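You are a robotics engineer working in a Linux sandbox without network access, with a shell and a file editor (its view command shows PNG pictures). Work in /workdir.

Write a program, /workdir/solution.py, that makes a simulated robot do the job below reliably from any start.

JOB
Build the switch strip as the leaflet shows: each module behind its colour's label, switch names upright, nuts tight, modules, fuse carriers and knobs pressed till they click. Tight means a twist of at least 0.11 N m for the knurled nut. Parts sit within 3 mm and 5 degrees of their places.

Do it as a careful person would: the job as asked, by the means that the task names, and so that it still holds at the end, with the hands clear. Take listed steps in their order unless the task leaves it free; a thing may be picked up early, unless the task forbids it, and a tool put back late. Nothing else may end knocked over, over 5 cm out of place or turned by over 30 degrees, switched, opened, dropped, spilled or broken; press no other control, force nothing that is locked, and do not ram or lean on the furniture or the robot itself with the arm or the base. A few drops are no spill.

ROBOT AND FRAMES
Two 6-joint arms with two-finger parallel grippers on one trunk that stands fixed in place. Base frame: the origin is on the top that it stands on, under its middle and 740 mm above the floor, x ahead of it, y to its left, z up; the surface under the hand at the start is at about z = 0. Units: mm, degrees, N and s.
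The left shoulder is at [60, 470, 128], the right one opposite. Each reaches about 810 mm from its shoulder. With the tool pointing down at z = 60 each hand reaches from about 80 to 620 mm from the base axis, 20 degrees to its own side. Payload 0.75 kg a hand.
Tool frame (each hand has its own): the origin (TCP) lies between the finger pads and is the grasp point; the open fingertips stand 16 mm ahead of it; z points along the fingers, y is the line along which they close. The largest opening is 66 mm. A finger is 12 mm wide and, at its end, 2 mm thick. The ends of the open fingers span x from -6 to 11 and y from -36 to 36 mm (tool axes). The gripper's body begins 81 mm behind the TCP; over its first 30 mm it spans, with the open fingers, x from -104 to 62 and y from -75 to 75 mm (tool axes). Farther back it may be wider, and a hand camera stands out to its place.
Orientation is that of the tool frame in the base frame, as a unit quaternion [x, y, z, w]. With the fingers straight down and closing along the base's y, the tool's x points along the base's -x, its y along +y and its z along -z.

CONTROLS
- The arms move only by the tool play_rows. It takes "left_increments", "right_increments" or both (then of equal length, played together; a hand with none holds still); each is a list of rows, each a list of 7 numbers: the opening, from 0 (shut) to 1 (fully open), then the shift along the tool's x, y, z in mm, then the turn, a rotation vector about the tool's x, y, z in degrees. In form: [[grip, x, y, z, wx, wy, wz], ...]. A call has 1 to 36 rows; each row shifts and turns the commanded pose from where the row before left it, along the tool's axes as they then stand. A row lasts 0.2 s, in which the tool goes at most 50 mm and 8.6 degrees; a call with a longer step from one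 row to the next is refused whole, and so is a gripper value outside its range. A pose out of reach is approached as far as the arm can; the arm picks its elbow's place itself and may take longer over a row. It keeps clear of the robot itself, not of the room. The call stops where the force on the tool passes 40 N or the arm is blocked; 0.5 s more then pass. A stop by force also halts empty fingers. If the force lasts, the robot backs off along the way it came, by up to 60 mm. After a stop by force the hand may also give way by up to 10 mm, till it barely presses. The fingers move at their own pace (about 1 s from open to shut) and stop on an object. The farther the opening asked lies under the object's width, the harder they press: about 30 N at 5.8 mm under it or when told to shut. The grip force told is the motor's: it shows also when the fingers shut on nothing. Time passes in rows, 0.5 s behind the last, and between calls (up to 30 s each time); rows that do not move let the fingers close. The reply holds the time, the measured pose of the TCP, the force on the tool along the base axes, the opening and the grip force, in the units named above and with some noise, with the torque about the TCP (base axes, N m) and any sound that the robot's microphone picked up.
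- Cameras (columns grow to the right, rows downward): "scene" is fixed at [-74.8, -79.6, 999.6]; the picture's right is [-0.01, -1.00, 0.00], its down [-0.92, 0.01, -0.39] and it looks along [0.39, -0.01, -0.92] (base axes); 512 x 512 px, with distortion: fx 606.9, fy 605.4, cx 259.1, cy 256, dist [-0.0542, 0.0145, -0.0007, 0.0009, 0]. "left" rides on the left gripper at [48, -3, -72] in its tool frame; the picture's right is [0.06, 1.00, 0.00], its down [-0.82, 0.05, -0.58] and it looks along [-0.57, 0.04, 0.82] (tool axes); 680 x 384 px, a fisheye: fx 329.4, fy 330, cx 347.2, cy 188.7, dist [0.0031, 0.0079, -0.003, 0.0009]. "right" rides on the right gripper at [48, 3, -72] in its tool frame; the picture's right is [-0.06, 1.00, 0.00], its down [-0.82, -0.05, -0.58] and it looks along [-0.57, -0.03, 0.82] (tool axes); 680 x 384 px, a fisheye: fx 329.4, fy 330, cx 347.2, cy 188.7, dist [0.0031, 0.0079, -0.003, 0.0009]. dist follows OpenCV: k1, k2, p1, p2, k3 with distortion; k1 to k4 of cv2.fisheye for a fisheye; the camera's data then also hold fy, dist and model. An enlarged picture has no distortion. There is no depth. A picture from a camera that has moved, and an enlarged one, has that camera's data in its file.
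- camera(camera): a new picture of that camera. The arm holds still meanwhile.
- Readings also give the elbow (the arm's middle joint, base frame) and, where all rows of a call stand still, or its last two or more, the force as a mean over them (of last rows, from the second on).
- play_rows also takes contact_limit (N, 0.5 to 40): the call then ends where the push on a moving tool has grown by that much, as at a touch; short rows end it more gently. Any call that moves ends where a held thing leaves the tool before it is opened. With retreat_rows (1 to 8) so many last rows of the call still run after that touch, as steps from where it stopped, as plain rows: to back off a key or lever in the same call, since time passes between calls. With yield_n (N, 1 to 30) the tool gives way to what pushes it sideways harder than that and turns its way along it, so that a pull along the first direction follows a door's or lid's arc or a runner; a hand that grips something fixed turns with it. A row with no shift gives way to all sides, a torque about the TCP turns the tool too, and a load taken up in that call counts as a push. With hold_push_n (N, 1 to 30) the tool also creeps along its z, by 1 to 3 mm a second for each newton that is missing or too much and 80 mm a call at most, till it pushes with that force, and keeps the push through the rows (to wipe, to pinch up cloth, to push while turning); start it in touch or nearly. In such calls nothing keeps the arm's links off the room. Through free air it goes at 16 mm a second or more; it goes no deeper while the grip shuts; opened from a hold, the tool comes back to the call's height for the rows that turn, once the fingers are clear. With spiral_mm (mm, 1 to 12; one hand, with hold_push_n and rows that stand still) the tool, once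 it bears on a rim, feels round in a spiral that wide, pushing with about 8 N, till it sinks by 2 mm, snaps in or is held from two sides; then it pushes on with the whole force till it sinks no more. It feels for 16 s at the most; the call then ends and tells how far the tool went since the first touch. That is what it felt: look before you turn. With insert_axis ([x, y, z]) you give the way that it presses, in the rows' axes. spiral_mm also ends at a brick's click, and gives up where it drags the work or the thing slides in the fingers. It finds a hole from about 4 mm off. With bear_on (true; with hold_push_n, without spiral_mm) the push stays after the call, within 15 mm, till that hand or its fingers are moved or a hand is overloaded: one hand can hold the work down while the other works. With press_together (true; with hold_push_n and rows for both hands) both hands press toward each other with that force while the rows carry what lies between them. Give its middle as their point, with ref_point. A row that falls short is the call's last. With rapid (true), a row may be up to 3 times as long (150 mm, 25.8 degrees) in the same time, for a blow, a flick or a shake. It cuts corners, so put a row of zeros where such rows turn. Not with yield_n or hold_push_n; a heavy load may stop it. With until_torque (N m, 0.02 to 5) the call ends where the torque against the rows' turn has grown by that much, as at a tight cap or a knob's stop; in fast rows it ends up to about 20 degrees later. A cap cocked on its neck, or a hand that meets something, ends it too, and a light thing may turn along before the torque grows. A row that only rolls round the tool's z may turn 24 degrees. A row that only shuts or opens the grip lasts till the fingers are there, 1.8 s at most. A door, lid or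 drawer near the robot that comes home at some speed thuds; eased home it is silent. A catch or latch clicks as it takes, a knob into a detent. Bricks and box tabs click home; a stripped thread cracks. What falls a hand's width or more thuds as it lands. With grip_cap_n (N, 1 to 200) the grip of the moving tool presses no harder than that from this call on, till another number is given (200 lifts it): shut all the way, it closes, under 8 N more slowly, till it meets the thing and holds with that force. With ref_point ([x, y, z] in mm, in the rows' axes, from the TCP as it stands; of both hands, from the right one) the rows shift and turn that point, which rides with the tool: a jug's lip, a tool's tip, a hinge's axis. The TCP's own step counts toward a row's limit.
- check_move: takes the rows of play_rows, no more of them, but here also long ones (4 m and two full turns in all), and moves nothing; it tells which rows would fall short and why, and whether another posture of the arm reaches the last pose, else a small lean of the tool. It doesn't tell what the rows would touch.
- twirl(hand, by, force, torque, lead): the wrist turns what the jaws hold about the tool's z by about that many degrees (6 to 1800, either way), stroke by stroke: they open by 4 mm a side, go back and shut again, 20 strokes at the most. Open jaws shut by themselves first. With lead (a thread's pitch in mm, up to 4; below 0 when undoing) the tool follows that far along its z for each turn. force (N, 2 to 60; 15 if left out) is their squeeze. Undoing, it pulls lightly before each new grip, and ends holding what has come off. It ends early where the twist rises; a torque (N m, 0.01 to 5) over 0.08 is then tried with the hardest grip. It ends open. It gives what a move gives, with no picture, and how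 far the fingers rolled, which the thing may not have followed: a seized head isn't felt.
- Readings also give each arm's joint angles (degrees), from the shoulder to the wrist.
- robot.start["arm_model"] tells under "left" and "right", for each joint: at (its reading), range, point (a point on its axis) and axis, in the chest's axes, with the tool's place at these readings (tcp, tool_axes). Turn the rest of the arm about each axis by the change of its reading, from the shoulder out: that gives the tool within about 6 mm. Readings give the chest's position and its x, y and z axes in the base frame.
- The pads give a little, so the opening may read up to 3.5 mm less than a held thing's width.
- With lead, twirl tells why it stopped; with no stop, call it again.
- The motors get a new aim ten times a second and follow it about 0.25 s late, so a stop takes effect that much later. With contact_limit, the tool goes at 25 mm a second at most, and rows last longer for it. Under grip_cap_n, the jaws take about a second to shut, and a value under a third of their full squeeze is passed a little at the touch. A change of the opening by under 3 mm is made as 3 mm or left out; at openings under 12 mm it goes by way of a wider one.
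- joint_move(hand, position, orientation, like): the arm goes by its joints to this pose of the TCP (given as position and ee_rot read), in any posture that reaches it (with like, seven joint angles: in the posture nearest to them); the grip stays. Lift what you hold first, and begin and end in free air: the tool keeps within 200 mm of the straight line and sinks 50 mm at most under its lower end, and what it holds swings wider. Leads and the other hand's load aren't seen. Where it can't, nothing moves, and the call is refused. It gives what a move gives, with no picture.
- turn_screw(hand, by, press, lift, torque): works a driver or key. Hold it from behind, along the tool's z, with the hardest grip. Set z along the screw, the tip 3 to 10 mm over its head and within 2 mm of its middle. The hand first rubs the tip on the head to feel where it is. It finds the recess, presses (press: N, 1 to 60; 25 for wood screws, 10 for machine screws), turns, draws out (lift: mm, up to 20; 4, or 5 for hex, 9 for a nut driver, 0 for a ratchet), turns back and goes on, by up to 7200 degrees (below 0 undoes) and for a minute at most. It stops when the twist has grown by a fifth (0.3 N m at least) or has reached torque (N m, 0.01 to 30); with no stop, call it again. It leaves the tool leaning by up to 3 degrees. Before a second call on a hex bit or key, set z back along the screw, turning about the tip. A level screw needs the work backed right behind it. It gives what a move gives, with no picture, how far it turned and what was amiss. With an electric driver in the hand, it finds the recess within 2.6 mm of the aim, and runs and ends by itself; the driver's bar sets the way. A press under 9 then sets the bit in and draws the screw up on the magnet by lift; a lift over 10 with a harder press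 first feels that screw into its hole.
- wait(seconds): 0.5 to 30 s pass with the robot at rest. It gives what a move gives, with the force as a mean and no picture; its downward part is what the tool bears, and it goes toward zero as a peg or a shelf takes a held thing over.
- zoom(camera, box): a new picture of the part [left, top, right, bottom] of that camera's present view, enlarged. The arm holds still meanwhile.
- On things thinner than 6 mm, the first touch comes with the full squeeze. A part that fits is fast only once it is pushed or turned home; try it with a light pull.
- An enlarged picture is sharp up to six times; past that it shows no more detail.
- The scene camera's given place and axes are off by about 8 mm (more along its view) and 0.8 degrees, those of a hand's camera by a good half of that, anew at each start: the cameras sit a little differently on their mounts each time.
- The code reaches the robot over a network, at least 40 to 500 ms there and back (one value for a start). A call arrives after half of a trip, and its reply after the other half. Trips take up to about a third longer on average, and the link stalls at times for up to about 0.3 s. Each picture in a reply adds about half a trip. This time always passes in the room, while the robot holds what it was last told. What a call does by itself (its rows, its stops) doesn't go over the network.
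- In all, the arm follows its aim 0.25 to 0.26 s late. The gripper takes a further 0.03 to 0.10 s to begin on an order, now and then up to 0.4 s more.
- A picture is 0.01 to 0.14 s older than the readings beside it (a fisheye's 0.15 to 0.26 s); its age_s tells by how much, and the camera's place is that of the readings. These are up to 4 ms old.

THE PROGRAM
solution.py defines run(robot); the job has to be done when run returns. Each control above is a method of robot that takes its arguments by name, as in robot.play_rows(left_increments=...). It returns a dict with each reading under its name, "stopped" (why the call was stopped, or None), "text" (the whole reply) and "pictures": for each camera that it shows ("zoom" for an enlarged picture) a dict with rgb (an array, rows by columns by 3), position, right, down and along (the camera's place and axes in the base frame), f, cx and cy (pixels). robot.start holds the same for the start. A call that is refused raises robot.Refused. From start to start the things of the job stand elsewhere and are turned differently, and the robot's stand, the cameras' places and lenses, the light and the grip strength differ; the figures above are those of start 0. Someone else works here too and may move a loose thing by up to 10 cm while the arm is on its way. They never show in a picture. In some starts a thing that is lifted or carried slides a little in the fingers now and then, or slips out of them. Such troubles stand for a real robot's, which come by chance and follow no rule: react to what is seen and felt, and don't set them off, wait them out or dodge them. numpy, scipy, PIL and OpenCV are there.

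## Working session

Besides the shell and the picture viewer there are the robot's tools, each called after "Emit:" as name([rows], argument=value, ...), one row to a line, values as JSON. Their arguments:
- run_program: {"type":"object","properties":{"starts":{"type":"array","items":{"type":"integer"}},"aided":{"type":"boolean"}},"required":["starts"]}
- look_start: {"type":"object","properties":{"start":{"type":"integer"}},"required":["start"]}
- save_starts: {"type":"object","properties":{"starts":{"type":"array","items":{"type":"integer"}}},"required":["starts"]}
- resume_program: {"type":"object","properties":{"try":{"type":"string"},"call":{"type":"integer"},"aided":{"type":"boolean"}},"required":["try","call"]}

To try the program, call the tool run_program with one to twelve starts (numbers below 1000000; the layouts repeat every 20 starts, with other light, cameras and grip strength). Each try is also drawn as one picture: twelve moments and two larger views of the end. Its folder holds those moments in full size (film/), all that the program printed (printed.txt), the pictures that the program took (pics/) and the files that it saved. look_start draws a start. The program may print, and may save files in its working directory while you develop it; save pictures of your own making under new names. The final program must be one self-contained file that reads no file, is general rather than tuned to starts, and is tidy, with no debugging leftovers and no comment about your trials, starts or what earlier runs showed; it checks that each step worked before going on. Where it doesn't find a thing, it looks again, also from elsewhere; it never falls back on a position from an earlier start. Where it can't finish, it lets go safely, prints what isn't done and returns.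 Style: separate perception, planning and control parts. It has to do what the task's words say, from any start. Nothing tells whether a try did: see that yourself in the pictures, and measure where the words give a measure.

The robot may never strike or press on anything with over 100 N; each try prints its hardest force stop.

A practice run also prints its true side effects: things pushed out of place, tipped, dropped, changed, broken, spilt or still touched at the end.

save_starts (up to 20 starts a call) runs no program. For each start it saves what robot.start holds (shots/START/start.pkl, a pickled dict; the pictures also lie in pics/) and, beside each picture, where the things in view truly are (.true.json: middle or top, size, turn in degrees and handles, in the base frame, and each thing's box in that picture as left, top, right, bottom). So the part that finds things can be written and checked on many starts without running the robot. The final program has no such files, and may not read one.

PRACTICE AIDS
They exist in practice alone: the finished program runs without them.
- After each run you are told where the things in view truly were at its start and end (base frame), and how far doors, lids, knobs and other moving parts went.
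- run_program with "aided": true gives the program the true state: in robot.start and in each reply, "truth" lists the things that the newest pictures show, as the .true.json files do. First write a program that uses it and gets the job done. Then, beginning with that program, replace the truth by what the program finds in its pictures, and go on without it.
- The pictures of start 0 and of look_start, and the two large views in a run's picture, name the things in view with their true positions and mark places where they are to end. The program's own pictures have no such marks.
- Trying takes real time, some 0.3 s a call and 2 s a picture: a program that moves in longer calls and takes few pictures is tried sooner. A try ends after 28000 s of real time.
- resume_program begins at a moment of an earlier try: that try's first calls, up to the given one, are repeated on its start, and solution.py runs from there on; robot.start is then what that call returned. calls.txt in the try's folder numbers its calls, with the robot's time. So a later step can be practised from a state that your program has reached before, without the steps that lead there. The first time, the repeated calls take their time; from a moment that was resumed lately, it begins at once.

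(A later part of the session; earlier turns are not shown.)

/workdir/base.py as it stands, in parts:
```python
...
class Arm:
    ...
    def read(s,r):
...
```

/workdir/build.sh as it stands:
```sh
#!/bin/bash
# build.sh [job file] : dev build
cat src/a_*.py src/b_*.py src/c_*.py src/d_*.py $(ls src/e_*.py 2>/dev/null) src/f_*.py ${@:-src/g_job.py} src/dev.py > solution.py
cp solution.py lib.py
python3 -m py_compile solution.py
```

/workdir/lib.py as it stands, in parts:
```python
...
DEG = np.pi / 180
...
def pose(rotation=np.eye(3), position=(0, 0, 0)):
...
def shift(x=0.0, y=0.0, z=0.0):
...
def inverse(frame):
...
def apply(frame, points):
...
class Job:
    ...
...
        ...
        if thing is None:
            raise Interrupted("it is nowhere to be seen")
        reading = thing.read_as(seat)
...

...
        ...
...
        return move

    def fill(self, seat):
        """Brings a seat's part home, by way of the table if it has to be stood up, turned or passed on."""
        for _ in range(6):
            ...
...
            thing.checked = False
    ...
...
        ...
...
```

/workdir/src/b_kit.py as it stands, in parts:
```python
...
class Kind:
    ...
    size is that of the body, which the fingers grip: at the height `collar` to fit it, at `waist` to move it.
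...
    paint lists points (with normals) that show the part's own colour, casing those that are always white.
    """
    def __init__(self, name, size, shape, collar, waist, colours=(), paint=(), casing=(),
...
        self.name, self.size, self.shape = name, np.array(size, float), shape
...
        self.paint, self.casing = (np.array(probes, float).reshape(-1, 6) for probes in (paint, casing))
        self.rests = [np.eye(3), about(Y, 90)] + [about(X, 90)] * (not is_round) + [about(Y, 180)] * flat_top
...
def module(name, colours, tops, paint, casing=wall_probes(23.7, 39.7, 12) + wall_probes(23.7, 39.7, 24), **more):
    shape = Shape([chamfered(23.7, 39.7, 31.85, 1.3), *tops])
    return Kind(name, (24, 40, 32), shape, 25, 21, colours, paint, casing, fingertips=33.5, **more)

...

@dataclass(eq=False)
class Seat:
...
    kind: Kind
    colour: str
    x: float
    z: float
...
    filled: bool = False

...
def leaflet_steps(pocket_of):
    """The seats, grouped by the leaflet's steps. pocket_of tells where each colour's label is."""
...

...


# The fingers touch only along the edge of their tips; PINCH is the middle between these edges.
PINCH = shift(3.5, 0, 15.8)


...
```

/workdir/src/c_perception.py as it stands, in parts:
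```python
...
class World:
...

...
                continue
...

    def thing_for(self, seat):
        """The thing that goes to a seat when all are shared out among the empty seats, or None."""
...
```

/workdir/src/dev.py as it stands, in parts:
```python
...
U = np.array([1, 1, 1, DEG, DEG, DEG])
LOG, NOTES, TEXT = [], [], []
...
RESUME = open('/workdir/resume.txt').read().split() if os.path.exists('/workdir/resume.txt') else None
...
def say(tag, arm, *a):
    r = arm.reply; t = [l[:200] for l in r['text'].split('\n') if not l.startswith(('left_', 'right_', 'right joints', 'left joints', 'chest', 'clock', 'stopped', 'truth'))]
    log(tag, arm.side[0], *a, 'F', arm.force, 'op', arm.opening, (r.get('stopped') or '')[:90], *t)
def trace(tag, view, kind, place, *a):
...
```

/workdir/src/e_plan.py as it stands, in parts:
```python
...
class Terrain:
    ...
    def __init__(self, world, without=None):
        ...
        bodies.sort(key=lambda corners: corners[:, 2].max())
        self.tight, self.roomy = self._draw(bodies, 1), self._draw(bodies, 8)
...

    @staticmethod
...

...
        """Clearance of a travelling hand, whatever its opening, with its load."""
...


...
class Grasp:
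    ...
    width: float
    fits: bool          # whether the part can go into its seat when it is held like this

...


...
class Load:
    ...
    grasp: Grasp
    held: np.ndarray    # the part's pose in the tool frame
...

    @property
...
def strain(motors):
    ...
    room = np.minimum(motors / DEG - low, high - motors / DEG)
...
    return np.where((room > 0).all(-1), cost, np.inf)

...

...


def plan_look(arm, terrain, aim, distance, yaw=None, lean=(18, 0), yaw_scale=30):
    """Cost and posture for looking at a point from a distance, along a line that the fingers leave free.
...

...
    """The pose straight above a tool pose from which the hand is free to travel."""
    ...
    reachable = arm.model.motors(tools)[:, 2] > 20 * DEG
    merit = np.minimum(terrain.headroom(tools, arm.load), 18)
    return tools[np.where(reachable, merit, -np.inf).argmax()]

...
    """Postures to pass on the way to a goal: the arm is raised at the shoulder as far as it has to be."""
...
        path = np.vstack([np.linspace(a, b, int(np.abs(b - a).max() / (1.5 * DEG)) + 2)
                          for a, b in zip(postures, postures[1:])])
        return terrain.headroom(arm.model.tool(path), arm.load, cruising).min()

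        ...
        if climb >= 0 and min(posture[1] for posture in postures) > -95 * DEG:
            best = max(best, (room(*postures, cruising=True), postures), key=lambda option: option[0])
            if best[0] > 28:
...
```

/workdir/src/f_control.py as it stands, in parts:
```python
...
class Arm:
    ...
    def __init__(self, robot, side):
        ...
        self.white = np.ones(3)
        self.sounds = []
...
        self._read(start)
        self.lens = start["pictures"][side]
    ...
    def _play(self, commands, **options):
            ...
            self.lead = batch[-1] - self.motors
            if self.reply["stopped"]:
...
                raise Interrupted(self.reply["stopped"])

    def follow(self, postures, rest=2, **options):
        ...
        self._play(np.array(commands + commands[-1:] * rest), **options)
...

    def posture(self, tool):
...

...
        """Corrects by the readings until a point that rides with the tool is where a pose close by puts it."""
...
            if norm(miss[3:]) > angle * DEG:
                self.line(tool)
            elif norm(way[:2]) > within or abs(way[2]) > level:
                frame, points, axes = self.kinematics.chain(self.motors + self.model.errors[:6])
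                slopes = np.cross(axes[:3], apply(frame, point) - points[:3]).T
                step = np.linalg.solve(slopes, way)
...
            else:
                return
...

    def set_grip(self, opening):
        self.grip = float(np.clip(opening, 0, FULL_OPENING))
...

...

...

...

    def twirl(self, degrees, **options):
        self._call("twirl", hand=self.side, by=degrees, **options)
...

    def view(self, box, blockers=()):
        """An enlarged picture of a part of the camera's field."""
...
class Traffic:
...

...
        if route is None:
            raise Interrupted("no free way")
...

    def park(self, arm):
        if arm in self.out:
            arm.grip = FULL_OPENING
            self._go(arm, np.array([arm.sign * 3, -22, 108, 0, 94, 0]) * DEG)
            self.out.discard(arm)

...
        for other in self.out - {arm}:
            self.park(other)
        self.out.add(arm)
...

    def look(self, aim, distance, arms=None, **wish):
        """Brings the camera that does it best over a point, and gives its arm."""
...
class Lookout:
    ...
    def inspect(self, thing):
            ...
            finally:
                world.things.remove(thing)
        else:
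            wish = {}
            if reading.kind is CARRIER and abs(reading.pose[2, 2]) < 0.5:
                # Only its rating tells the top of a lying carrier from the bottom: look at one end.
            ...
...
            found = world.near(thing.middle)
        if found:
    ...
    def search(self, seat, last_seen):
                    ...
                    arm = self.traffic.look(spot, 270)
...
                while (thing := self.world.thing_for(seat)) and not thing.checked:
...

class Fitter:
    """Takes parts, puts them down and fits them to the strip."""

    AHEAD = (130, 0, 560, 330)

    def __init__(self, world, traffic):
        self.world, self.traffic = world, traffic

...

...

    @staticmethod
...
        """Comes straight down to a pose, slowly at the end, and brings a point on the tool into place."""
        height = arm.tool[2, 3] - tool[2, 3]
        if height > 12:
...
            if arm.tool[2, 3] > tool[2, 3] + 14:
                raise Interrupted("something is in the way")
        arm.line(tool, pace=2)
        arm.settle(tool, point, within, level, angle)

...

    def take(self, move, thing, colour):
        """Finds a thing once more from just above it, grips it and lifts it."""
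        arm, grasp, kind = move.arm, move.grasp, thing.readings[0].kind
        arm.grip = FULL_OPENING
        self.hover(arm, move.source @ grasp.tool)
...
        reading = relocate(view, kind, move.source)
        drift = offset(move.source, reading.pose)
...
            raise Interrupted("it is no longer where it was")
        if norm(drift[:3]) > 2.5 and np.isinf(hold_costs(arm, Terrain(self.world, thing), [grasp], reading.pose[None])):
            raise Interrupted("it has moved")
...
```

```bash
cd /workdir
python3 - <<'EOF'
s=open('src/f_control.py').read()
s=s.replace('''    BLEND = 0.6
''','')
s=s.replace('''        far = np.abs(self.motors - before).max() > 10 * DEG
        self.lead[:3] += (1.0 if far else self.BLEND) * (self.felt_lead - self.lead[:3])
        followed = sense * (self.motors - before) > 0.15 * DEG
        self.lead[3:] = np.where(followed, sense * friction, np.clip(self.lead, -friction, friction))[3:]
''','''        followed = sense * (self.motors - before) > 0.1 * DEG
        reckoned = np.where(followed, sense * friction, np.clip(self.lead, -friction, friction))
        trust = 1.0 if np.abs(self.motors - before).max() > 10 * DEG else np.array([0.2, 0.7, 0.7])
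        self.lead = np.r_[trust * self.felt_lead + (1 - trust) * np.r_[reckoned[0], self.lead[1:3]], reckoned[3:]]
''')
s=s.replace('''        self.sounds = []
        self._read(start)''','''        self.sounds = []
        self.load = None
        self._read(start)''')
s=s.replace('''            if self.reply["stopped"]:
                self.lead = np.zeros(6)
''','''            if self.reply["stopped"]:
                self._feel_lead()
''')
old=s[s.index('    def settle(self, tool'):s.index('    def view(self, box')]
new='''    def settle(self, tool, point, within, level, angle, tries=10):
        """Corrects by the readings until a point that rides with the tool is where a pose close by puts it."""
        for attempt in range(tries):
            miss = offset(self.tool @ shift(*point), tool @ shift(*point)) / (1 + attempt / tries)
            way = tool[:3, :3] @ miss[:3]
            if norm(miss[3:]) > angle * DEG:
                self.line(tool)
            elif norm(way[:2]) > within or abs(way[2]) > level:
                frame, points, axes = self.kinematics.chain(self.motors + self.model.errors[:6])
                slopes = np.cross(axes[:3], apply(frame, point) - points[:3]).T
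                step = np.linalg.solve(slopes, way)
                self.follow([self.motors + np.r_[np.where(np.abs(step) * norm(slopes.T) > 0.3, step, 0), 0, 0, 0]])
            else:
                return
        if norm(way) > 3:
            raise Interrupted("the hand does not come to its place")

    def set_grip(self, opening):
        self.grip = float(np.clip(opening, 0, FULL_OPENING))
        self.rows(np.zeros((1, 6)))

    def _feel_lead(self):
        self.lead = np.r_[self.felt_lead, 0, 0, 0]

    def bear_down(self, force):
        """Loads shoulder and elbow so that the fingers press straight down on what they touch."""
        tool, points, axes = self.kinematics.chain(self.motors)
        torques = np.cross(axes[:3], tool[:3, 3] - points[:3]) @ -Z * force
        lead = np.r_[torques / self.STIFFNESS, 0, 0, 0] + self.friction(self.motors) * (0, 1, 1, 0, 0, 0) * (force > 0)
        count = int(np.abs(lead - self.lead).max() / (0.6 * DEG)) + 1
        self._play(self.motors + np.vstack([np.linspace(self.lead, lead, count + 1)[1:], lead, lead]))

    def feel_in(self, force, width):
        """Presses along the fingers and feels round in a spiral until what they hold sinks into its hole."""
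        self.rows(np.zeros((2, 6)), hold_push_n=force, spiral_mm=width)
        say('spiral', self)
        self.rows(np.zeros((6, 6)), hold_push_n=1)
        self._feel_lead()

    def twirl(self, degrees, **options):
        self._call("twirl", hand=self.side, by=degrees, **options)
        self._feel_lead()
        self.grip = self.opening

'''
s=s.replace(old,new)

old=s[s.index('    def _go(self, arm'):s.index('    def look(self, aim')]
new='''    def _go(self, arm, posture):
        route = plan_route(arm, Terrain(self.world), posture)
        if route is None:
            raise Interrupted("no free way")
        arm.swing(route, 22 if arm.load else 30)

    def park(self, arm):
        if arm in self.out:
            arm.grip = FULL_OPENING
            self._go(arm, np.array([arm.sign * 3, -22, 108, 0, 94, 0]) * DEG)
            self.out.discard(arm)

    def travel(self, arm, posture):
        for other in self.out - {arm}:
            self.park(other)
        self.out.add(arm)
        self._go(arm, posture)

'''
s=s.replace(old,new)

s=s[:s.index('class Fitter:')]+'''class Fitter:
    """Takes parts, puts them down and fits them to the strip."""

    AHEAD = (130, 0, 560, 330)

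    def __init__(self, world, traffic):
        self.world, self.traffic = world, traffic

    def rise(self, arm):
        arm.line(plan_rise(arm, Terrain(self.world), arm.tool), rest=1)

    def hover(self, arm, tool):
        self.traffic.travel(arm, arm.posture(plan_rise(arm, Terrain(self.world), tool)))

    @staticmethod
    def descend(arm, tool, point, within, level, angle):
        """Comes straight down to a pose, slowly at the end, and brings a point on the tool into place."""
        height = arm.tool[2, 3] - tool[2, 3]
        if height > 12:
            arm.line(shift(z=height - 5) @ tool, shift(z=6) @ tool, pace=6)
            if arm.tool[2, 3] > tool[2, 3] + 14:
                raise Interrupted("something is in the way")
        arm.line(tool, pace=2)
        arm.settle(tool, point, within, level, angle)

    def _view_of(self, arm, kind, place, half_width):
        return arm.view(self.AHEAD) if kind is FASCIA else arm.view_of(kind.middle(place), half_width)

    def take(self, move, thing, colour):
        """Finds a thing once more from just above it, grips it and lifts it."""
        arm, grasp, kind = move.arm, move.grasp, thing.readings[0].kind
        arm.grip = FULL_OPENING
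        self.hover(arm, move.source @ grasp.tool)
        view = self._view_of(arm, kind, move.source, 48)
        reading = relocate(view, kind, move.source)
        drift = offset(move.source, reading.pose)
        trace('relocate', view, kind, reading.pose, f'{reading.support:.2f}', drift / U, {c: round(v) for c, v in reading.scores.items()})
        if reading.support < 0.5 or reading.scores[colour] < reading.score - 20:
            raise Interrupted("it is no longer where it was")
        if norm(drift[:3]) > 2.5 and np.isinf(hold_costs(arm, Terrain(self.world, thing), [grasp], reading.pose[None])):
            raise Interrupted("it has moved")
        arm.set_grip(grasp.width + PLAY)
        target = reading.pose @ grasp.tool
        self.descend(arm, target, PINCH[:3, 3], 1.2, 1.3, 1.3)
        arm.set_grip(0)
        say('shut', arm, offset(target, arm.tool) / U)
        if not grasp.holds(arm.opening):
            self.let_go(arm, max(grasp.width, arm.opening))
            raise Interrupted("the fingers did not close on it")
        self.world.things.remove(thing)
        arm.load = Load(kind, grasp, inverse(grasp.tool), reading)
        self.rise(arm)

    def check_hold(self, arm):
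        """Sees how a part sits in the fingers; it may have slid."""
        load = arm.load
        view = self._view_of(arm, load.kind, arm.tool @ load.held, 42)
        match = find_held(view, load.kind, arm.tool, load.held)
        trace('held', view, load.kind, view.camera @ match.seen, f'{match.support:.2f}', offset(inverse(load.grasp.tool), arm.model.mount @ match.seen) / U)
        if match.support < 0.3 or not load.grasp.holds(arm.opening):
            raise Interrupted("it does not sit in the fingers as it should")
        load.held = arm.model.mount @ match.seen

    @staticmethod
    def let_go(arm, width):
        arm.set_grip(width + PLAY)
        arm.load = None

    def put_down(self, arm, place, check=True):
        load = arm.load
        self.hover(arm, place @ inverse(load.held))
        if check:
            self.check_hold(arm)
        tool = place @ inverse(load.held)
        self.descend(arm, shift(z=3) @ tool, load.held[:3, 3], 2.5, 2.5, 1.5)
        for _ in range(4):
            if arm.tool[2, 3] > tool[2, 3] + 0.8:
                arm.line(shift(z=-1) @ tool, pace=2)
        say('down', arm, offset(place, arm.tool @ load.held) / U)
        self.let_go(arm, load.grasp.width)
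        self.world.things.append(Thing([Reading(load.kind, place, load.reading.support, load.reading.scores)]))
        self.rise(arm)

    @staticmethod
    def _height(arm, goal):
        """How far the part in a hand is above its goal."""
        return offset(goal, arm.tool @ arm.load.held)[2]

    def enter(self, arm, seat, goal):
        """Lines a part up over its seat and feels it in."""
        for attempt in range(4):
            self.check_hold(arm)
            tool, foot = goal @ inverse(arm.load.held), arm.load.held[:3, 3]
            self.descend(arm, shift(z=seat.clear + 4) @ tool, foot, 0.7, 2.5, 0.7)
            say('lined', arm, offset(goal, arm.tool @ arm.load.held) / U)
            arm.line(shift(z=seat.entry - 4) @ tool, pace=2)
            say('touch', arm, offset(goal, arm.tool @ arm.load.held) / U)
            for _ in range(2):
                arm.feel_in(8, 2 + attempt / 2)
                say('felt', arm, offset(goal, arm.tool @ arm.load.held) / U)
                if self._height(arm, goal) < seat.lodged:
                    return
            self.rise(arm)
        raise Interrupted("it does not go in")

    def press_home(self, arm, seat, goal):
        """Lets go of a part that sits in its seat, and presses on it with the fingertips until it clicks."""
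        kind, grasp, height = seat.kind, arm.load.grasp, self._height(arm, goal)
        self.let_go(arm, grasp.width)
        touch = shift(z=kind.size[2] - kind.collar) @ goal @ grasp.tool
        for _ in range(3):
            if "snap" in arm.sounds:
                return
            arm.line(shift(z=height + 9) @ touch)
            arm.set_grip(kind.fingertips)
            arm.settle(shift(z=height + 6) @ touch, PINCH[:3, 3], 1.0, 3.0, 1.5)
            arm.line(shift(z=height - 2) @ touch, pace=2)
            say('tips', arm, offset(touch, arm.tool) / U)
            for force in (8, 16, 22, 27, 31):
                arm.bear_down(force)
                say(f'bear{force}', arm, offset(touch, arm.tool) / U)
                if "snap" in arm.sounds:
                    break
            arm.bear_down(0)
            say('eased', arm, offset(touch, arm.tool) / U)
        if "snap" not in arm.sounds:
            raise Interrupted("it does not click")

    def screw_on(self, arm, seat, goal):
        grasp = arm.load.grasp
        for k in range(4):
            arm.twirl(900, lead=1.5, torque=0.16)
            say('twirl', arm, offset(goal @ grasp.tool, arm.tool) / U, [t for t in arm.reply.get('truth', []) if 'nut' in str(t)])
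        arm.load = None

    def fit(self, arm, seat, goal):
        self.hover(arm, goal @ inverse(arm.load.held))
        arm.sounds.clear()
        self.enter(arm, seat, goal)
        if seat.kind is FASCIA:
            self.let_go(arm, arm.load.grasp.width)
        elif seat.kind is NUT:
            self.screw_on(arm, seat, goal)
        else:
            self.press_home(arm, seat, goal)
        seat.filled = True
        self.rise(arm)

    def recover(self, arm):
        """Brings a hand back to free air, and to the table whatever it still holds."""
        load = arm.load
        if load is None or arm.opening < load.grasp.width / 3:
            arm.load = None
            self.rise(arm)
            return
        self.rise(arm)
        self.put_down(arm, plan_put_back(arm, Terrain(self.world)), check=False)
'''
open('src/f_control.py','w').write(s)

s=open('src/e_plan.py').read()
s=s.replace('''    fits: bool          # whether the part can go into its seat when it is held like this
''','''    fits: bool          # whether the part can go into its seat when it is held like this

    def holds(self, opening):
        return -4.5 < opening - self.width < 2.5
''')
s=s.replace('''    held: np.ndarray    # the part's pose in the tool frame
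''','''    held: np.ndarray    # the part's pose in the tool frame
    reading: Reading    # how it was found on the table
''')
s=s.replace('''    def headroom(self, tools, load=None):
        """Clearance of a travelling hand, whatever its opening, with its load."""
        points = [HAND_BODY, finger_points(FULL_OPENING)[::3], finger_points(20)[::3]]
        return self.clearance(self.roomy, tools, np.vstack(points + ([load.points] if load else [])))
''','''    def headroom(self, tools, load=None, cruising=False):
        """Clearance of a travelling hand, whatever its opening, with its load."""
        points = [HAND_BODY, finger_points(FULL_OPENING)[::3], finger_points(20)[::3]] + ([load.points] if load else [])
        return self.clearance(self.cruise if cruising else self.roomy, tools, np.vstack(points))
''')
s=s.replace('''        self.tight, self.roomy = self._draw(bodies, 1), self._draw(bodies, 8)
''','''        self.tight, self.roomy = self._draw(bodies, 1), self._draw(bodies, 8)
        # Someone may have moved a part to anywhere, so a long way passes over the whole table as over a part.
        self.cruise = np.maximum(self.roomy, 40)
''')
s=s.replace('def plan_rise(arm, terrain, tool, load=None):','def plan_rise(arm, terrain, tool):').replace('terrain.headroom(tools, load), 18)','terrain.headroom(tools, arm.load), 18)')
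s=s.replace('def plan_route(arm, terrain, goal, load=None):','def plan_route(arm, terrain, goal):').replace('    def room(*postures):','    def room(*postures, cruising=False):').replace('terrain.headroom(arm.model.tool(path), load).min()','terrain.headroom(arm.model.tool(path), arm.load, cruising).min()').replace('(room(*postures), postures)','(room(*postures, cruising=True), postures)')
s=s.replace('''    cost = 1.5 * (np.maximum(1 - room / (20, 10, 20, 20, 15, 20), 0) ** 2).sum(-1)
''','''    cost = (np.maximum(1 - room / (20, 10, 35, 20, 15, 20), 0) ** 2) @ (1.5, 1.5, 4, 1.5, 1.5, 1.5)
''')
s=s.replace('''def plan_look(''','''def plan_put_back(arm, terrain):
    """A free place on the table for the part in a hand, to lie as it lay before."""
    load = arm.load
    places = staging_places(terrain, load.kind, load.reading.pose)
    costs = hold_costs(arm, terrain, [load.grasp], places)[0] + 0.004 * norm(places[:, :3, 3] - load.reading.middle)
    return places[costs.argmin()] if np.isfinite(costs).any() else load.reading.pose


def plan_look(''')
open('src/e_plan.py','w').write(s)

s=open('src/b_kit.py').read()
s=s.replace('''                 is_round=False, flat_top=True):
''','''                 is_round=False, flat_top=True, fingertips=12.0):
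''').replace('''        self.collar, self.waist, self.colours, self.is_round = collar, waist, colours, is_round
''','''        self.collar, self.waist, self.fingertips = collar, waist, fingertips
        self.colours, self.is_round = colours, is_round
''').replace('colours, paint, casing, **more)','colours, paint, casing, fingertips=33.5, **more)')
s=s.replace('''    paint lists points''','''    fingertips is the opening with which they press on its top.
    paint lists points''')
old=s[s.index('@dataclass(eq=False)\nclass Seat'):s.index('    filled: bool')]
s=s.replace(old,'''@dataclass(eq=False)
class Seat:
    """The place of one part on the strip, and the stages of its way in as heights above that place."""
    kind: Kind
    colour: str
    x: float
    z: float
    clear: float      # above this it touches nothing
    entry: float      # here it meets the rim of its close fit
    lodged: float     # below this it is in, and may be let go
''')
old=s[s.index('    def modules(*kinds):'):s.index('\n\n# The fingers touch')]
s=s.replace(old,'''    def seats(kinds, *heights, colours=None):
        return [Seat(kind, kind.colours[0] if colours else colour, pocket_of[colour], *heights)
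                for kind in kinds for colour in colours or kind.colours]

    in_pocket = POCKET_FLOOR, 22, 22, 14
    return [seats([SWITCH], *in_pocket), seats([LAMP, HOLDER], *in_pocket), seats([DIMMER], *in_pocket),
            [Seat(FASCIA, "brass", 0, FRAME_TOP, 27, 13, 1.5)],
            seats([CARRIER], 26, 18, 18, 12) + seats([NUT], FASCIA_TOP, 24, 10, 12, colours=DIMMER.colours),
            seats([KNOB], 53.5, 13.5, 13.5, 10, colours=DIMMER.colours)]
''')
open('src/b_kit.py','w').write(s)

s=open('src/c_perception.py').read()
s=s.replace('''    def thing_for(self, seat):''','''    def review(self, view):
        """Forgets the small things that a picture ought to show but does not, and takes in the others."""
        found = find_things(view)
        for thing in list(self.things):
            kind, place = thing.readings[0].kind, thing.readings[0].pose
            if kind is FASCIA or any(norm(readings[0].middle - thing.middle) < 8 for readings in found):
                continue
            in_view = view.shows(apply(inverse(view.camera) @ place, kind.skin)).mean() > 0.9
            if in_view and relocate(view, kind, place, 4).support < 0.45:
                self.things.remove(thing)
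        self.absorb(found)

    def thing_for(self, seat):''')
open('src/c_perception.py','w').write(s)

s=open('src/f_control.py').read()
old=s[s.index("            seen = find_things(view)\n"):s.index("            found = world.near(thing.middle)")]
s=s.replace(old,'''            world.things.remove(thing)
            world.review(view)
            note('inspect', arm.side, view.camera, arm.tool, arm.white, thing.middle, [[(r.kind.name, r.pose, r.support, r.scores) for r in t.readings] for t in world.things if norm(t.middle - thing.middle) < 22])
''')
s=s.replace("self.world.absorb(find_things(arm.view_of(spot, 135, self.world.blockers())))","self.world.review(arm.view_of(spot, 135, self.world.blockers()))")
open('src/f_control.py','w').write(s)
EOF
cat > src/g_job.py <<'EOF'


# ======================================================================================================
# The job
# ======================================================================================================

class Job:
    ROUNDS = 4

    def __init__(self, robot):
        self.world = World()
        self.traffic = Traffic(robot, self.world)
        self.lookout = Lookout(self.world, self.traffic)
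        self.fitter = Fitter(self.world, self.traffic)
        self.steps = []
        self.last_seen = {}
        self.shunned = []

    def find(self, seat):
        """The thing for a seat, as a close look shows it."""
        world = self.world
        while (thing := world.thing_for(seat)) and not thing.checked:
            self.last_seen[seat] = thing.middle
            self.lookout.inspect(thing)
        if thing is None:
            log('search', seat)
            self.lookout.search(seat, self.last_seen.get(seat, world.strip[:3, 3]))
            thing = world.thing_for(seat)
        if thing is None:
            raise Interrupted("it is nowhere to be seen")
        reading = thing.read_as(seat)
        thing.readings.sort(key=lambda one: one is not reading)
        return thing

    def plan(self, seat, thing):
        """The next move with a thing. Neighbours that seem to be in its way get a close look first."""
        world = self.world
        while True:
            move = plan_move(self.traffic.arms, Terrain(world, thing), seat.kind, thing.readings[0].pose,
                             world.strip @ seat.place, self.shunned)
            doubtful = [other for other in world.things
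                        if not other.checked and norm(other.middle - thing.middle) < (70 if move else 150)]
            if not doubtful or thing not in world.things:
                break
            self.lookout.inspect(doubtful[0])
        if move is None or thing not in world.things:
            raise Interrupted("there is no way to take it")
        return move

    def fill(self, seat):
        """Brings a seat's part home, by way of the table if it has to be stood up, turned or passed on."""
        for _ in range(6):
            thing = self.find(seat)
            move = self.plan(seat, thing)
            say(f'== {seat} {"fit" if move.is_final else "stage"} {move.cost:.1f}', move.arm, thing.middle, move.target[:3, 3], 'pitch %.0f' % (np.arccos(np.clip(-(move.source @ move.grasp.tool)[2, 2], -1, 1)) / DEG))
            thing.checked = False
            self.shunned.append(move)
            self.fitter.take(move, thing, seat.colour)
            if move.is_final:
                self.fitter.fit(move.arm, seat, move.target)
            else:
                self.fitter.put_down(move.arm, move.target)
            self.shunned.clear()
            if seat.filled:
                return

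    def attempt(self, seat):
        try:
            self.fill(seat)
        except Interrupted as reason:
            print(f"{seat}: {reason}")
            log('!!!!', seat, reason)
            for arm in list(self.traffic.out):
                self.last_seen[seat] = arm.tool[:3, 3] * (1, 1, 0)
                self.fitter.recover(arm)

    def run(self):
        if not self.steps:
            self.steps = self.lookout.open_up()
        for step in self.steps[:LAST_STEP]:
            for seat in step * self.ROUNDS:
                if not seat.filled:
                    checkpoint(self)
                    self.attempt(seat)
            if not all(seat.filled for seat in step):
                break
        checkpoint(self)


def run(robot):
    job = Job(robot)
    restore(job)
    job.run()
EOF
python3 - <<'EOF'
s=open('/workdir/src/dev.py').read()
s=s.replace("LOG, NOTES, TEXT = [], [], []","LOG, NOTES, TEXT = [], [], []\nLAST_STEP = 3")
s=s.replace("l[:110] for l in r['text'].split('\\n') if not l.startswith(('left', 'right', 'chest', 'clock', 'stopped', 'truth'))]","l[:200] for l in r['text'].split('\\n') if not l.startswith(('left_', 'right_', 'right joints', 'left joints', 'chest', 'clock', 'stopped', 'truth'))]")
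open('/workdir/src/dev.py','w').write(s)
EOF
./build.sh; grep -n "sounds" src/f_control.py
```

```text
25:        self.sounds = []
44:        self.sounds += [str(reply["heard"])] if reply.get("heard") else []
471:            if "snap" in arm.sounds:
481:                if "snap" in arm.sounds:
485:        if "snap" not in arm.sounds:
497:        arm.sounds.clear()
```

Emit:
run_program(starts=[20], aided=true)

```text
start 20: the program ran to its end; ended at 1016 s after 444 calls; force stops 0; side effects: none; picture: runs/025_start20/film.png
truly, at the start (base frame, mm): brass fascia middle [446.0, -132.0, 7.0], turned -89.0 degrees; red switch module middle [432.0, -339.0, 20.0], turned -100.0 degrees; yellow switch module middle [363.0, 101.0, 20.0], turned -115.0 degrees; blue switch module middle [139.0, 102.0, 20.0], turned -93.0 degrees; green switch module middle [254.0, 78.0, 20.0], turned -85.0 degrees; white pilot lamp middle [327.0, -411.0, 12.0], turned 113.0 degrees; orange fuse holder middle [284.0, 201.0, 12.0], turned 50.0 degrees; brown fuse holder middle [206.0, -229.0, 12.0], turned -44.0 degrees; black dimmer module middle [138.0, -285.0, 30.0], turned -119.0 degrees; teal dimmer module middle [415.0, 177.0, 12.0], turned -7.0 degrees; orange fuse carrier middle [311.0, -299.0, 14.0], turned -55.0 degrees; brown fuse carrier middle [298.0, -228.0, 14.0], turned -125.0 degrees; knurled nut middle [287.0, -6.0, 5.0], turned -113.0 degrees; knurled nut middle [293.0, -75.0, 5.0], turned -108.0 degrees; dimmer knob middle [292.0, -156.0, 9.0], turned -111.0 degrees; dimmer knob middle [231.0, 2.0, 9.0], turned -82.0 degrees
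truly, at the end (base frame, mm): brass fascia middle [446.0, -132.0, 7.0], turned -89.0 degrees; red switch module middle [350.0, -16.0, 28.0], turned -90.0 degrees; yellow switch module middle [350.0, -44.0, 28.0], turned -90.0 degrees; blue switch module middle [350.0, -156.0, 28.0], turned -90.0 degrees; green switch module middle [350.0, -184.0, 28.0], turned -90.0 degrees; white pilot lamp middle [350.0, -100.0, 28.0], turned 90.0 degrees; orange fuse holder middle [350.0, -72.0, 26.0], turned -90.0 degrees; brown fuse holder middle [350.0, -128.0, 26.0], turned -90.0 degrees; black dimmer module middle [350.0, 30.0, 38.0], turned 90.0 degrees; teal dimmer module middle [350.0, -230.0, 38.0], turned -90.0 degrees; orange fuse carrier middle [311.0, -299.0, 14.0], turned -55.0 degrees; brown fuse carrier middle [298.0, -228.0, 14.0], turned -125.0 degrees; knurled nut middle [287.0, -6.0, 5.0], turned -113.0 degrees; knurled nut middle [293.0, -75.0, 5.0], turned -108.0 degrees; dimmer knob middle [292.0, -156.0, 9.0], turned -111.0 degrees; dimmer knob middle [231.0, 2.0, 9.0], turned -82.0 degrees
cpu 65
```

```bash
cd /workdir; cut -c1-210 runs/$(ls runs | tail -1)/text.txt | head -90
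```

```text
  50 checkpoint
  53 == red switch at -84 mm fit 0.1 r [ 425.7 -344.8   16.5] [350.  -20.7   8. ] pitch 0 F [-8.4 -2.6 -0.8] op 65.9 
  55 relocate 0.76 [ 0.3 -0.5 -0.3 -0.7  0.   0.1] {'red': 185, 'yellow': 127, 'blue': 127, 'green': 127}
  59 shut r [-0.  -0.6  0.5 -0.1  0.  -0.1] F [2.9 2.  5.2] op 39.0 
  62 held 0.75 [-0.2 -0.   0.1 -0.  -0.2  0. ]
  71 lined r [ 0.3  0.6 25.3 -0.2  0.2  0.3] F [ -8.2 -12.6  -1.2] op 39.0 
  72 touch r [-0.4  1.7 22.2  0.2  0.3  0.3] F [4.8 6.7 9.7] op 39.0 
  73 spiral r F [-0.4  0.4 10.5] op 39.0  the right tool went since the first touch: [-0.7, 0.4, -1.1]
  74 felt r [-0.1  0.8 21.4  0.7  0.7  0. ] F [-5.3 -7.3  5.8] op 39.0 
  75 spiral r F [-1.4 -0.7 10.2] op 39.0 stopped in row 2 (right hand): it sank and bears again, or is held from two sides; the com the right tool went since the first touch: [-1.5, -0.2, -9.0]
  76 felt r [ 0.2 -1.1 12.3  0.1  0.2  1. ] F [1.7 2.5 3.8] op 39.0 
  81 tips r [  0.3  -0.1 -13.1   0.1   0.    0.1] F [ 0.6 -1.1  4.1] op 33.9 
  82 bear8 r [ 1.  -0.4 -5.9 -0.   0.4  0.2] F [-2.5 -4.9 10.5] op 34.3 
  83 bear16 r [ 0.2 -0.6  0.7 -0.1  0.3  0.1] F [ 1.4  2.2 24.5] op 34.3  heard: snap
  84 eased r [ 0.4 -0.5 -0.3 -0.   0.5  0.2] F [-0.3 -0.1  0.7] op 34.3 
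  85 checkpoint
  88 == yellow switch at -56 mm stage 3.4 l [365.9  95.4  16.8] [270. -45.   0.] pitch 7 F [-9.8  7.9 -1.3] op 65.9 
  90 relocate 0.75 [-0.8 -0.7 -0.1  0.1 -0.2 -0.1] {'red': 114, 'yellow': 157, 'blue': 114, 'green': 114}
  94 shut l [-0.7  0.5 -0.8  0.  -0.1  0.2] F [ 0.8 -1.3  3.9] op 39.0 
  97 held 0.63 [-0.3 -0.  -1.3  0.2  0.5  0.2]
 103 down l [ 1.9  0.5  1.   0.3 -0.4 -0.1] F [ 2.5 -3.1  3.9] op 39.0 
 113 == yellow switch at -56 mm fit 0.0 r [269.9 -46.8  16.8] [349.5 -48.7   8. ] pitch 0 F [ 6.2 -0.3  3.2] op 65.9 
 116 relocate 0.78 [ 0.5 -0.2 -0.3  0.  -0.2  0. ] {'red': 128, 'yellow': 167, 'blue': 128, 'green': 128}
 121 shut r [-0.4  0.3 -1.1 -0.  -0.3 -0.2] F [ 3.4  6.5 -0.6] op 39.0 
 124 held 0.72 [ 0.6 -0.  -1.3  0.  -0.1 -0. ]
 127 lined r [-0.4  0.2 27.   0.1 -0.   0.1] F [ 1.7  3.6 -1.9] op 39.0 
 128 touch r [-0.4  0.1 20.4 -0.1  0.1  0. ] F [0.8 2.1 5.6] op 39.0 
 129 spiral r F [-0.5 -0.3  6.8] op 39.0 stopped in row 2 (right hand): it sank and bears again, or is held from two sides; the com the right tool went since the first touch: [0.0, 0.0, -6.4]
 130 felt r [-0.3 -0.4  6.9 -0.2  0.   0.1] F [1.3 2.  3.5] op 39.0 
 135 tips r [ 0.1 -0.5 -6.8  0.2  0.1  0.1] F [4.1 4.6 8.6] op 33.9 
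 136 bear8 r [ 0.2 -0.5 -5.5  0.1  0.1  0.2] F [ 2.5  4.2 15.4] op 33.9 
 137 bear16 r [ 0.1 -0.5  0.6 -0.2  0.4  0.2] F [ 4.3  5.3 25.7] op 33.9  heard: snap
 138 eased r [-0.2 -0.4 -0.1 -0.1  0.2  0.2] F [ 0.1  0.3 -1.6] op 33.9 
 139 checkpoint
 141 == blue switch at +56 mm fit 3.6 r [140.8 100.8  16.3] [ 347.4 -160.7    8. ] pitch 0 F [ -3.3 -12.   -1.4] op 65.9 
 143 relocate 0.75 [ 0.1 -0.1  0.2  0.1 -0.2  0. ] {'red': 125, 'yellow': 125, 'blue': 189, 'green': 125}
 149 shut r [0.2 0.1 1.  0.1 0.2 0.2] F [ -1.4 -16.5   0.2] op 39.0 
 152 held 0.76 [-0.3 -0.2  0.8 -0.3 -0.5  0.1]
 156 lined r [-0.3  0.4 26.1 -0.2  0.1 -0.1] F [-0.4  0.5  2.2] op 39.0 
 157 touch r [ 0.2 -0.2 19.   0.2  0.2 -0.1] F [1.6 0.6 3.4] op 39.0 
 158 spiral r F [ 0.6 -0.6  7.5] op 39.0 stopped in row 2 (right hand): it sank and bears again, or is held from two sides; the com the right tool went since the first touch: [0.0, 0.0, -5.6]
 159 felt r [-0.1 -0.3  7.5  0.2  0.2 -0. ] F [-2.9 -3.3  0.5] op 39.0 
 165 tips r [-1.   0.4 -7.3 -0.2  0.  -0.1] F [0.1 1.7 5.2] op 33.9 
 166 bear8 r [-1.7 -0.1 -5.8 -0.1 -0.2 -0.1] F [ 0.6  2.  15.6] op 33.9 
 167 bear16 r [-1.4  0.1  0.5 -0.3  0.1 -0.1] F [ 3.6  5.3 24.8] op 33.9  heard: snap
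 168 eased r [-1.3  0.1 -0.1 -0.2  0.1 -0.2] F [-1.5 -1.3 -0.1] op 33.9 
 169 checkpoint
 171 == green switch at +84 mm fit 3.5 r [255.9  75.2  16.7] [ 346.8 -188.7    8. ] pitch 0 F [ -2.8 -13.1  -1.3] op 65.9 
 174 relocate 0.77 [-0.4  0.1  0.1  0.2  0.1  0.1] {'red': 132, 'yellow': 132, 'blue': 132, 'green': 179}
 181 shut r [ 1.   0.5 -0.8 -0.2  0.2 -0. ] F [-3.8 -9.7 -0.3] op 39.0 
 184 held 0.73 [ 1.1  0.2 -1.4  0.7 -0.   0.3]
 186 lined r [-0.6  0.2 25.9 -0.2  0.  -0.2] F [1.3 0.6 3.1] op 39.0 
 187 touch r [-0.9  0.8 20.5 -0.   0.1  0.1] F [ 0.3 -0.2  8.4] op 39.0 
 188 spiral r F [-0.2 -0.7  7.9] op 39.0 stopped in row 2 (right hand): it sank and bears again, or is held from two sides; the com the right tool went since the first touch: [-0.6, -0.5, -13.9]
 189 felt r [-0.4  0.3  6.6  0.1  0.   0.3] F [-1.1 -1.2  2.5] op 39.0 
 194 tips r [-0.1 -1.  -6.7  0.1  0.1 -0. ] F [0.6 1.9 8. ] op 34.3 
 195 bear8 r [-0.3 -1.2 -5.9  0.1  0.  -0.1] F [-0.7 -0.6 12.3] op 34.3 
 196 bear16 r [-0.6 -1.3  0.2  0.4 -0.3 -0.1] F [ 2.   2.3 17.8] op 34.3  heard: snap
 197 eased r [-0.4 -0.7 -0.6  0.3 -0.3 -0.1] F [-1.7 -1.2 -3.3] op 33.9 
 198 checkpoint
 200 == white pilot lamp at +0 mm stage 4.3 r [ 321.8 -418.8   12.1] [ 352.8 -433.7    0. ] pitch 38 F [ 7.   0.1 -0.9] op 65.9 
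 203 relocate 0.91 [-0.  -0.2  0.5  0.1 -0.1 -0.1] {'white': 188}
 208 shut r [-0.2 -0.4  0.4  0.3  0.   0.2] F [ 4.7  3.5 -0.7] op 39.0 
 211 held 0.87 [ 0.2  0.   0.1  0.1 -0.3  0.4]
 214 down r [ 0.  -1.1 -0.2 -0.2 -0.1  0.1] F [ 1.3 -1.1  3.7] op 39.0 
 218 == white pilot lamp at +0 mm fit 0.0 r [ 353.5 -433.7   16.5] [ 348.4 -104.7    8. ] pitch 0 F [ 0.6 -1.6  2.4] op 65.9 
 220 relocate 0.77 [ 0.1  0.2 -0.5  0.3 -0.2  0.1] {'white': 169}
 226 shut r [-0.  -0.3 -0.4  0.3  0.3  0.1] F [ 6.8  0.1 -0.7] op 39.0 
 230 held 0.81 [ 0.3  0.1 -0.7  0.1 -0.1  0.1]
 232 lined r [-0.4 -0.1 26.2  0.1 -0.   0.3] F [0.8 1.7 3.1] op 39.0 
 233 touch r [-0.8  0.6 20.7  0.   0.2 -0.1] F [0.1 0.  6.7] op 39.0 
 234 spiral r F [-1.2 -2.1  8.2] op 39.0 stopped in row 2 (right hand): it sank and bears again, or is held from two sides; the com the right tool went since the first touch: [0.1, 0.1, -19.0]
 235 felt r [-0.5  0.2  1.4 -0.4 -0.3 -0.1] F [1.6 2.  5. ] op 39.0 
 240 tips r [ 0.7  1.1 -1.4 -0.2  0.1 -0.1] F [1.8 1.1 4.4] op 33.9 
 241 bear8 r [ 0.7  1.1 -0.9 -0.3  0.1 -0.1] F [ 1.6  1.6 17.2] op 33.9 
 242 bear16 r [ 0.4  0.8  0.2 -0.1 -0.1  0. ] F [ 0.4 -1.2 28.3] op 33.5  heard: snap
 243 eased r [ 0.8  1.4 -2.4 -0.1 -0.1  0.1] F [-4.4 -6.8 -1.6] op 33.9 
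 244 checkpoint
 247 == orange fuse holder at -28 mm stage 4.4 l [289.  198.6  12.7] [180.  45.   0.] pitch 45 F [-6.   7.  -1.1] op 65.9 
 249 relocate 0.90 [ 0.4  0.2  1.5  0.2  0.1 -0. ] {'orange': 257, 'brown': 218}
 254 shut l [ 0.4  0.3  0.6  0.  -0.5  0.2] F [-0.1  2.6  2.1] op 39.4 
 257 held 0.86 [-0.1 -0.3  0.4 -0.7 -0.5 -0.1]
 263 down l [ 0.1  1.1  1.7  0.2 -0.2  0.2] F [-1.6  2.6  3.8] op 39.4 
 267 == orange fuse holder at -28 mm fit 0.0 r [179.8  43.3  16.3] [349.  -76.7   8. ] pitch 0 F [6.2 1.  3.3] op 65.9 
 271 relocate 0.91 [ 0.4  0.6  0.7  0.3 -0.1 -0. ] {'orange': 271, 'brown': 224}
 279 shut r [ 0.1 -1.1 -1.3  0.2 -0.   0. ] F [-1.9 -5.3  3. ] op 39.4 
 282 held 0.94 [-0.4 -0.1 -1.2  0.   0.1  0.2]
 285 lined r [-0.5 -0.5 25.8 -0.1  0.4  0.2] F [ 7.  10.4 -1.1] op 39.4 
 286 touch r [-0.1 -0.1 17.9  0.1  0.   0.3] F [1.  0.3 3. ] op 39.4 
 287 spiral r F [ 0.3 -1.1  7.2] op 39.4 stopped in row 2 (right hand): it sank and bears again, or is held from two sides; the com the right tool went since the first touch: [0.0, 0.0, -6.4]
```

```bash
cd /workdir && tail -n +91 runs/025_start20/text.txt | grep -E '==|!!|snap|checkpoint|down|search|felt' | cut -c1-150; ls runs/025_start20/film | tail -5
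```

```text
 288 felt r [ 0.2 -0.1  7.6  0.1 -0.   0.3] F [1.9 2.1 4.3] op 39.4 
 296 bear16 r [ 0.6 -0.4  0.3 -0.2  0.3  0. ] F [ 2.9  4.7 24.6] op 33.1  heard: snap
 298 checkpoint
 300 == brown fuse holder at +28 mm stage 4.0 r [ 203.7 -231.4   12.9] [ 215.  -242.7    0. ] pitch 44 F [ 3.6  7.  -1.1] op 65.9 
 316 down r [-2.1  1.1  1.4  0.3  0.8  0. ] F [0.6 1.3 4.8] op 39.4 
 320 == brown fuse holder at +28 mm fit 0.0 r [ 216.  -241.6   16.7] [ 347.9 -132.7    8. ] pitch 0 F [ 4.1  7.2 -0.5] op 65.9 
 338 felt r [-0.5  0.1  8.2  0.1 -0.1  0.3] F [-3.5 -4.1  0.2] op 39.4 
 346 bear16 r [ 2.3 -0.4  0.1  0.4 -0.  -0.5] F [ 4.4  5.1 21.8] op 33.5  heard: snap
 348 checkpoint
 350 == black dimmer at -130 mm fit 3.5 r [ 132.9 -285.3   15.9] [350.9  25.3   8. ] pitch 1 F [4.5 4.8 0.1] op 65.9 
 369 felt r [-1.4 -0.3  6.8  0.4  0.8  0.1] F [-2.2 -3.6  0.8] op 39.0 
 376 bear8 r [ 0.6  0.4  0.   0.1 -0.5 -0.2] F [-3.2 -7.2 11.9] op 34.3  heard: snap
 378 checkpoint
 381 == teal dimmer at +130 mm stage 7.5 l [404.9 172.4  11.6] [395.  167.5  11.9] pitch 0 F [-10.6   6.8  -1.8] op 65.9 
 393 down l [-0.  -0.9 -0.1 -0.2 -0.  -0.3] F [ 2.6 -0.6  4.9] op 39.0 
 397 == teal dimmer at +130 mm stage 4.5 l [405.7 179.4  11.6] [180.  45.   0.] pitch 45 F [-9.1  3.6 -1.1] op 65.9 
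 412 down l [-0.3  1.   0.6  0.3  0.  -0. ] F [ 0.9 -0.9  4.7] op 39.0 
 416 == teal dimmer at +130 mm fit 0.0 r [180.1  44.5  16.4] [ 345.9 -234.7    8. ] pitch 1 F [5.9 1.  3.9] op 65.9 
 433 felt r [-0.4  0.1  6.7  0.   0.1  0. ] F [-0.3 -0.3  2.1] op 39.0 
 442 bear16 r [-0.3  0.9  0.3  0.1 -0.2 -0. ] F [ 0.6  1.7 17.9] op 33.9  heard: snap
 444 checkpoint
07_446s.png
08_552s.png
09_682s.png
10_941s.png
11_1016s.png
```

View /workdir/runs/025_start20/film.png

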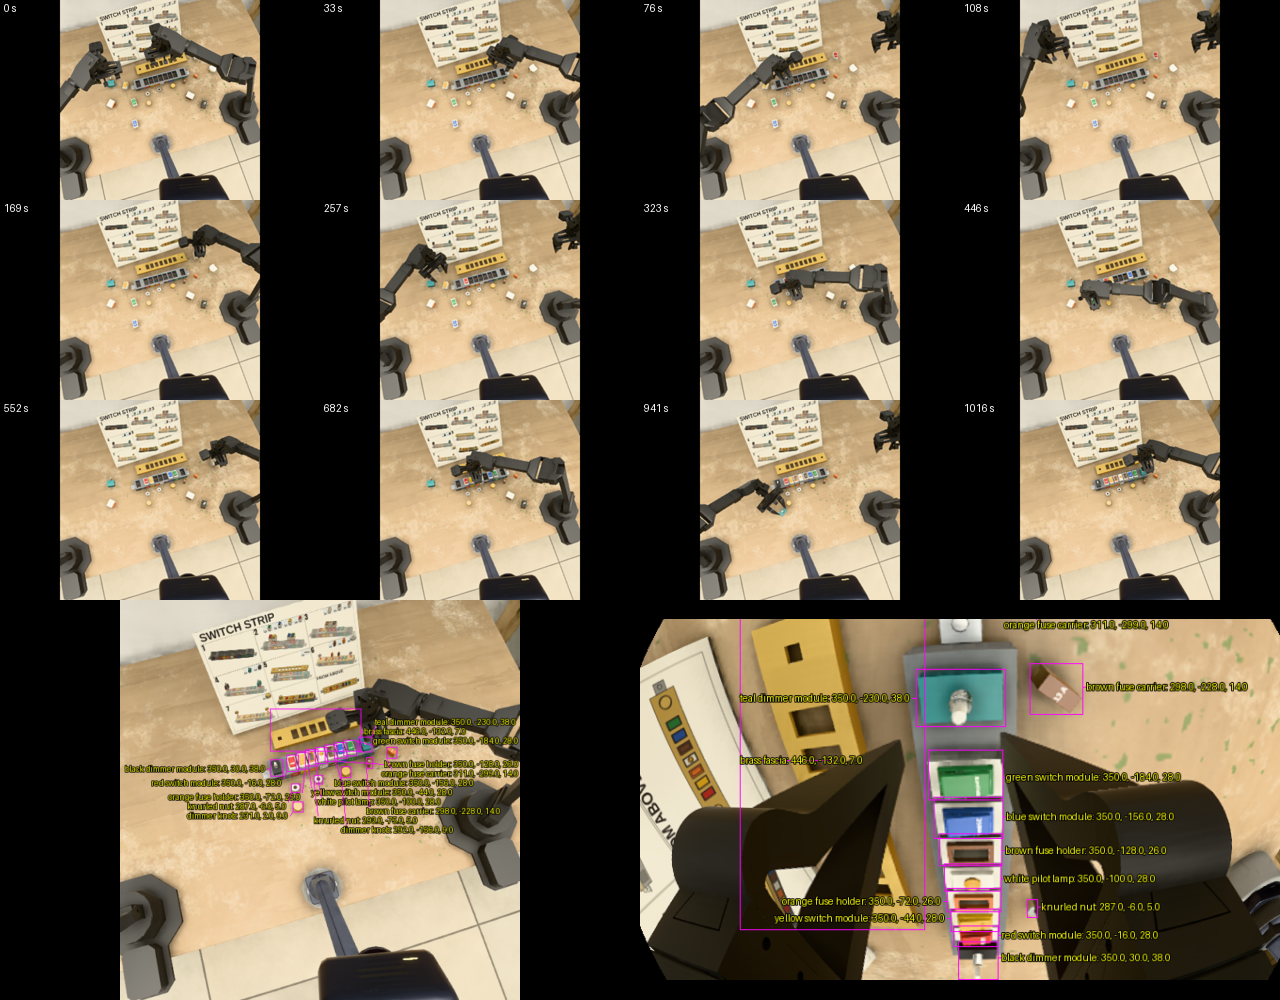

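```bash
cd /workdir && python3 - <<'EOF'
s=open('src/f_control.py').read()
old=s[s.index("            for force in (8, 16, 22, 27, 31):"):s.index("            arm.bear_down(0)")]
s=s.replace(old,'''            force = 9
            while "snap" not in arm.sounds and arm.force[2] < 33 and force < 34:
                arm.bear_down(force)
                say(f'bear{force}', arm, offset(touch, arm.tool) / U)
                force += np.clip((35 - arm.force[2]) / 2, 1.5, 5)
''')
open('src/f_control.py','w').write(s)
EOF
sed -i 's/^LAST_STEP = 3/LAST_STEP = 6/' src/dev.py; sed -i 's/ROUNDS = 4/ROUNDS = 1/' src/g_job.py; echo "025_start20 444" > resume.txt; ./build.sh; tail -3 runs/025_start20/calls.txt | cut -c1-150
```

```text
442 1011.8 s play_rows
443 1013.9 s play_rows
444 1015.6 s play_rows
```

Emit:
resume_program(try="025_start20", call=444, aided=true)

```text
start 20: the program ran to its end; ended at 1840 s after 251 calls; force stops 1, the hardest at 40 N; side effects: none; picture: runs/026_start20/film.png
truly, at the start (base frame, mm): brass fascia middle [446.0, -132.0, 7.0], turned -89.0 degrees; red switch module middle [432.0, -339.0, 20.0], turned -100.0 degrees; yellow switch module middle [363.0, 101.0, 20.0], turned -115.0 degrees; blue switch module middle [139.0, 102.0, 20.0], turned -93.0 degrees; green switch module middle [254.0, 78.0, 20.0], turned -85.0 degrees; white pilot lamp middle [327.0, -411.0, 12.0], turned 113.0 degrees; orange fuse holder middle [284.0, 201.0, 12.0], turned 50.0 degrees; brown fuse holder middle [206.0, -229.0, 12.0], turned -44.0 degrees; black dimmer module middle [138.0, -285.0, 30.0], turned -119.0 degrees; teal dimmer module middle [415.0, 177.0, 12.0], turned -7.0 degrees; orange fuse carrier middle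 [311.0, -299.0, 14.0], turned -55.0 degrees; brown fuse carrier middle [298.0, -228.0, 14.0], turned -125.0 degrees; knurled nut middle [287.0, -6.0, 5.0], turned -113.0 degrees; knurled nut middle [293.0, -75.0, 5.0], turned -108.0 degrees; dimmer knob middle [292.0, -156.0, 9.0], turned -111.0 degrees; dimmer knob middle [231.0, 2.0, 9.0], turned -82.0 degrees
truly, at the end (base frame, mm): brass fascia middle [350.0, -100.0, 37.0], turned -90.0 degrees; red switch module middle [350.0, -16.0, 29.0], turned -90.0 degrees; yellow switch module middle [350.0, -44.0, 28.0], turned -90.0 degrees; blue switch module middle [350.0, -156.0, 28.0], turned -90.0 degrees; green switch module middle [350.0, -184.0, 28.0], turned -90.0 degrees; white pilot lamp middle [350.0, -100.0, 28.0], turned 90.0 degrees; orange fuse holder middle [350.0, -72.0, 26.0], turned -90.0 degrees; brown fuse holder middle [350.0, -128.0, 26.0], turned -90.0 degrees; teal dimmer module middle [350.0, -230.0, 38.0], turned -90.0 degrees; orange fuse carrier middle [350.0, -72.0, 41.0], turned -89.0 degrees; brown fuse carrier middle [350.0, -128.0, 43.0], turned -90.0 degrees; knurled nut middle [350.0, -230.0, 54.0], turned 147.0 degrees; knurled nut middle [350.0, 30.0, 54.0], turned -169.0 degrees; dimmer knob middle [292.0, -156.0, 9.0], turned -111.0 degrees; dimmer knob middle [350.0, -230.0, 67.0], turned -136.0 degrees; leaflet middle [608.0, -76.0, 133.0], turned -86.0 degrees
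brass knob at -130 mm: there is no way to take it
brass knob at +130 mm: stopped in row 1 (right hand): the force on the tool passed its limit at 40 N (the readings are from after the stop); the commanded pose is now the measured one
cpu 53
```

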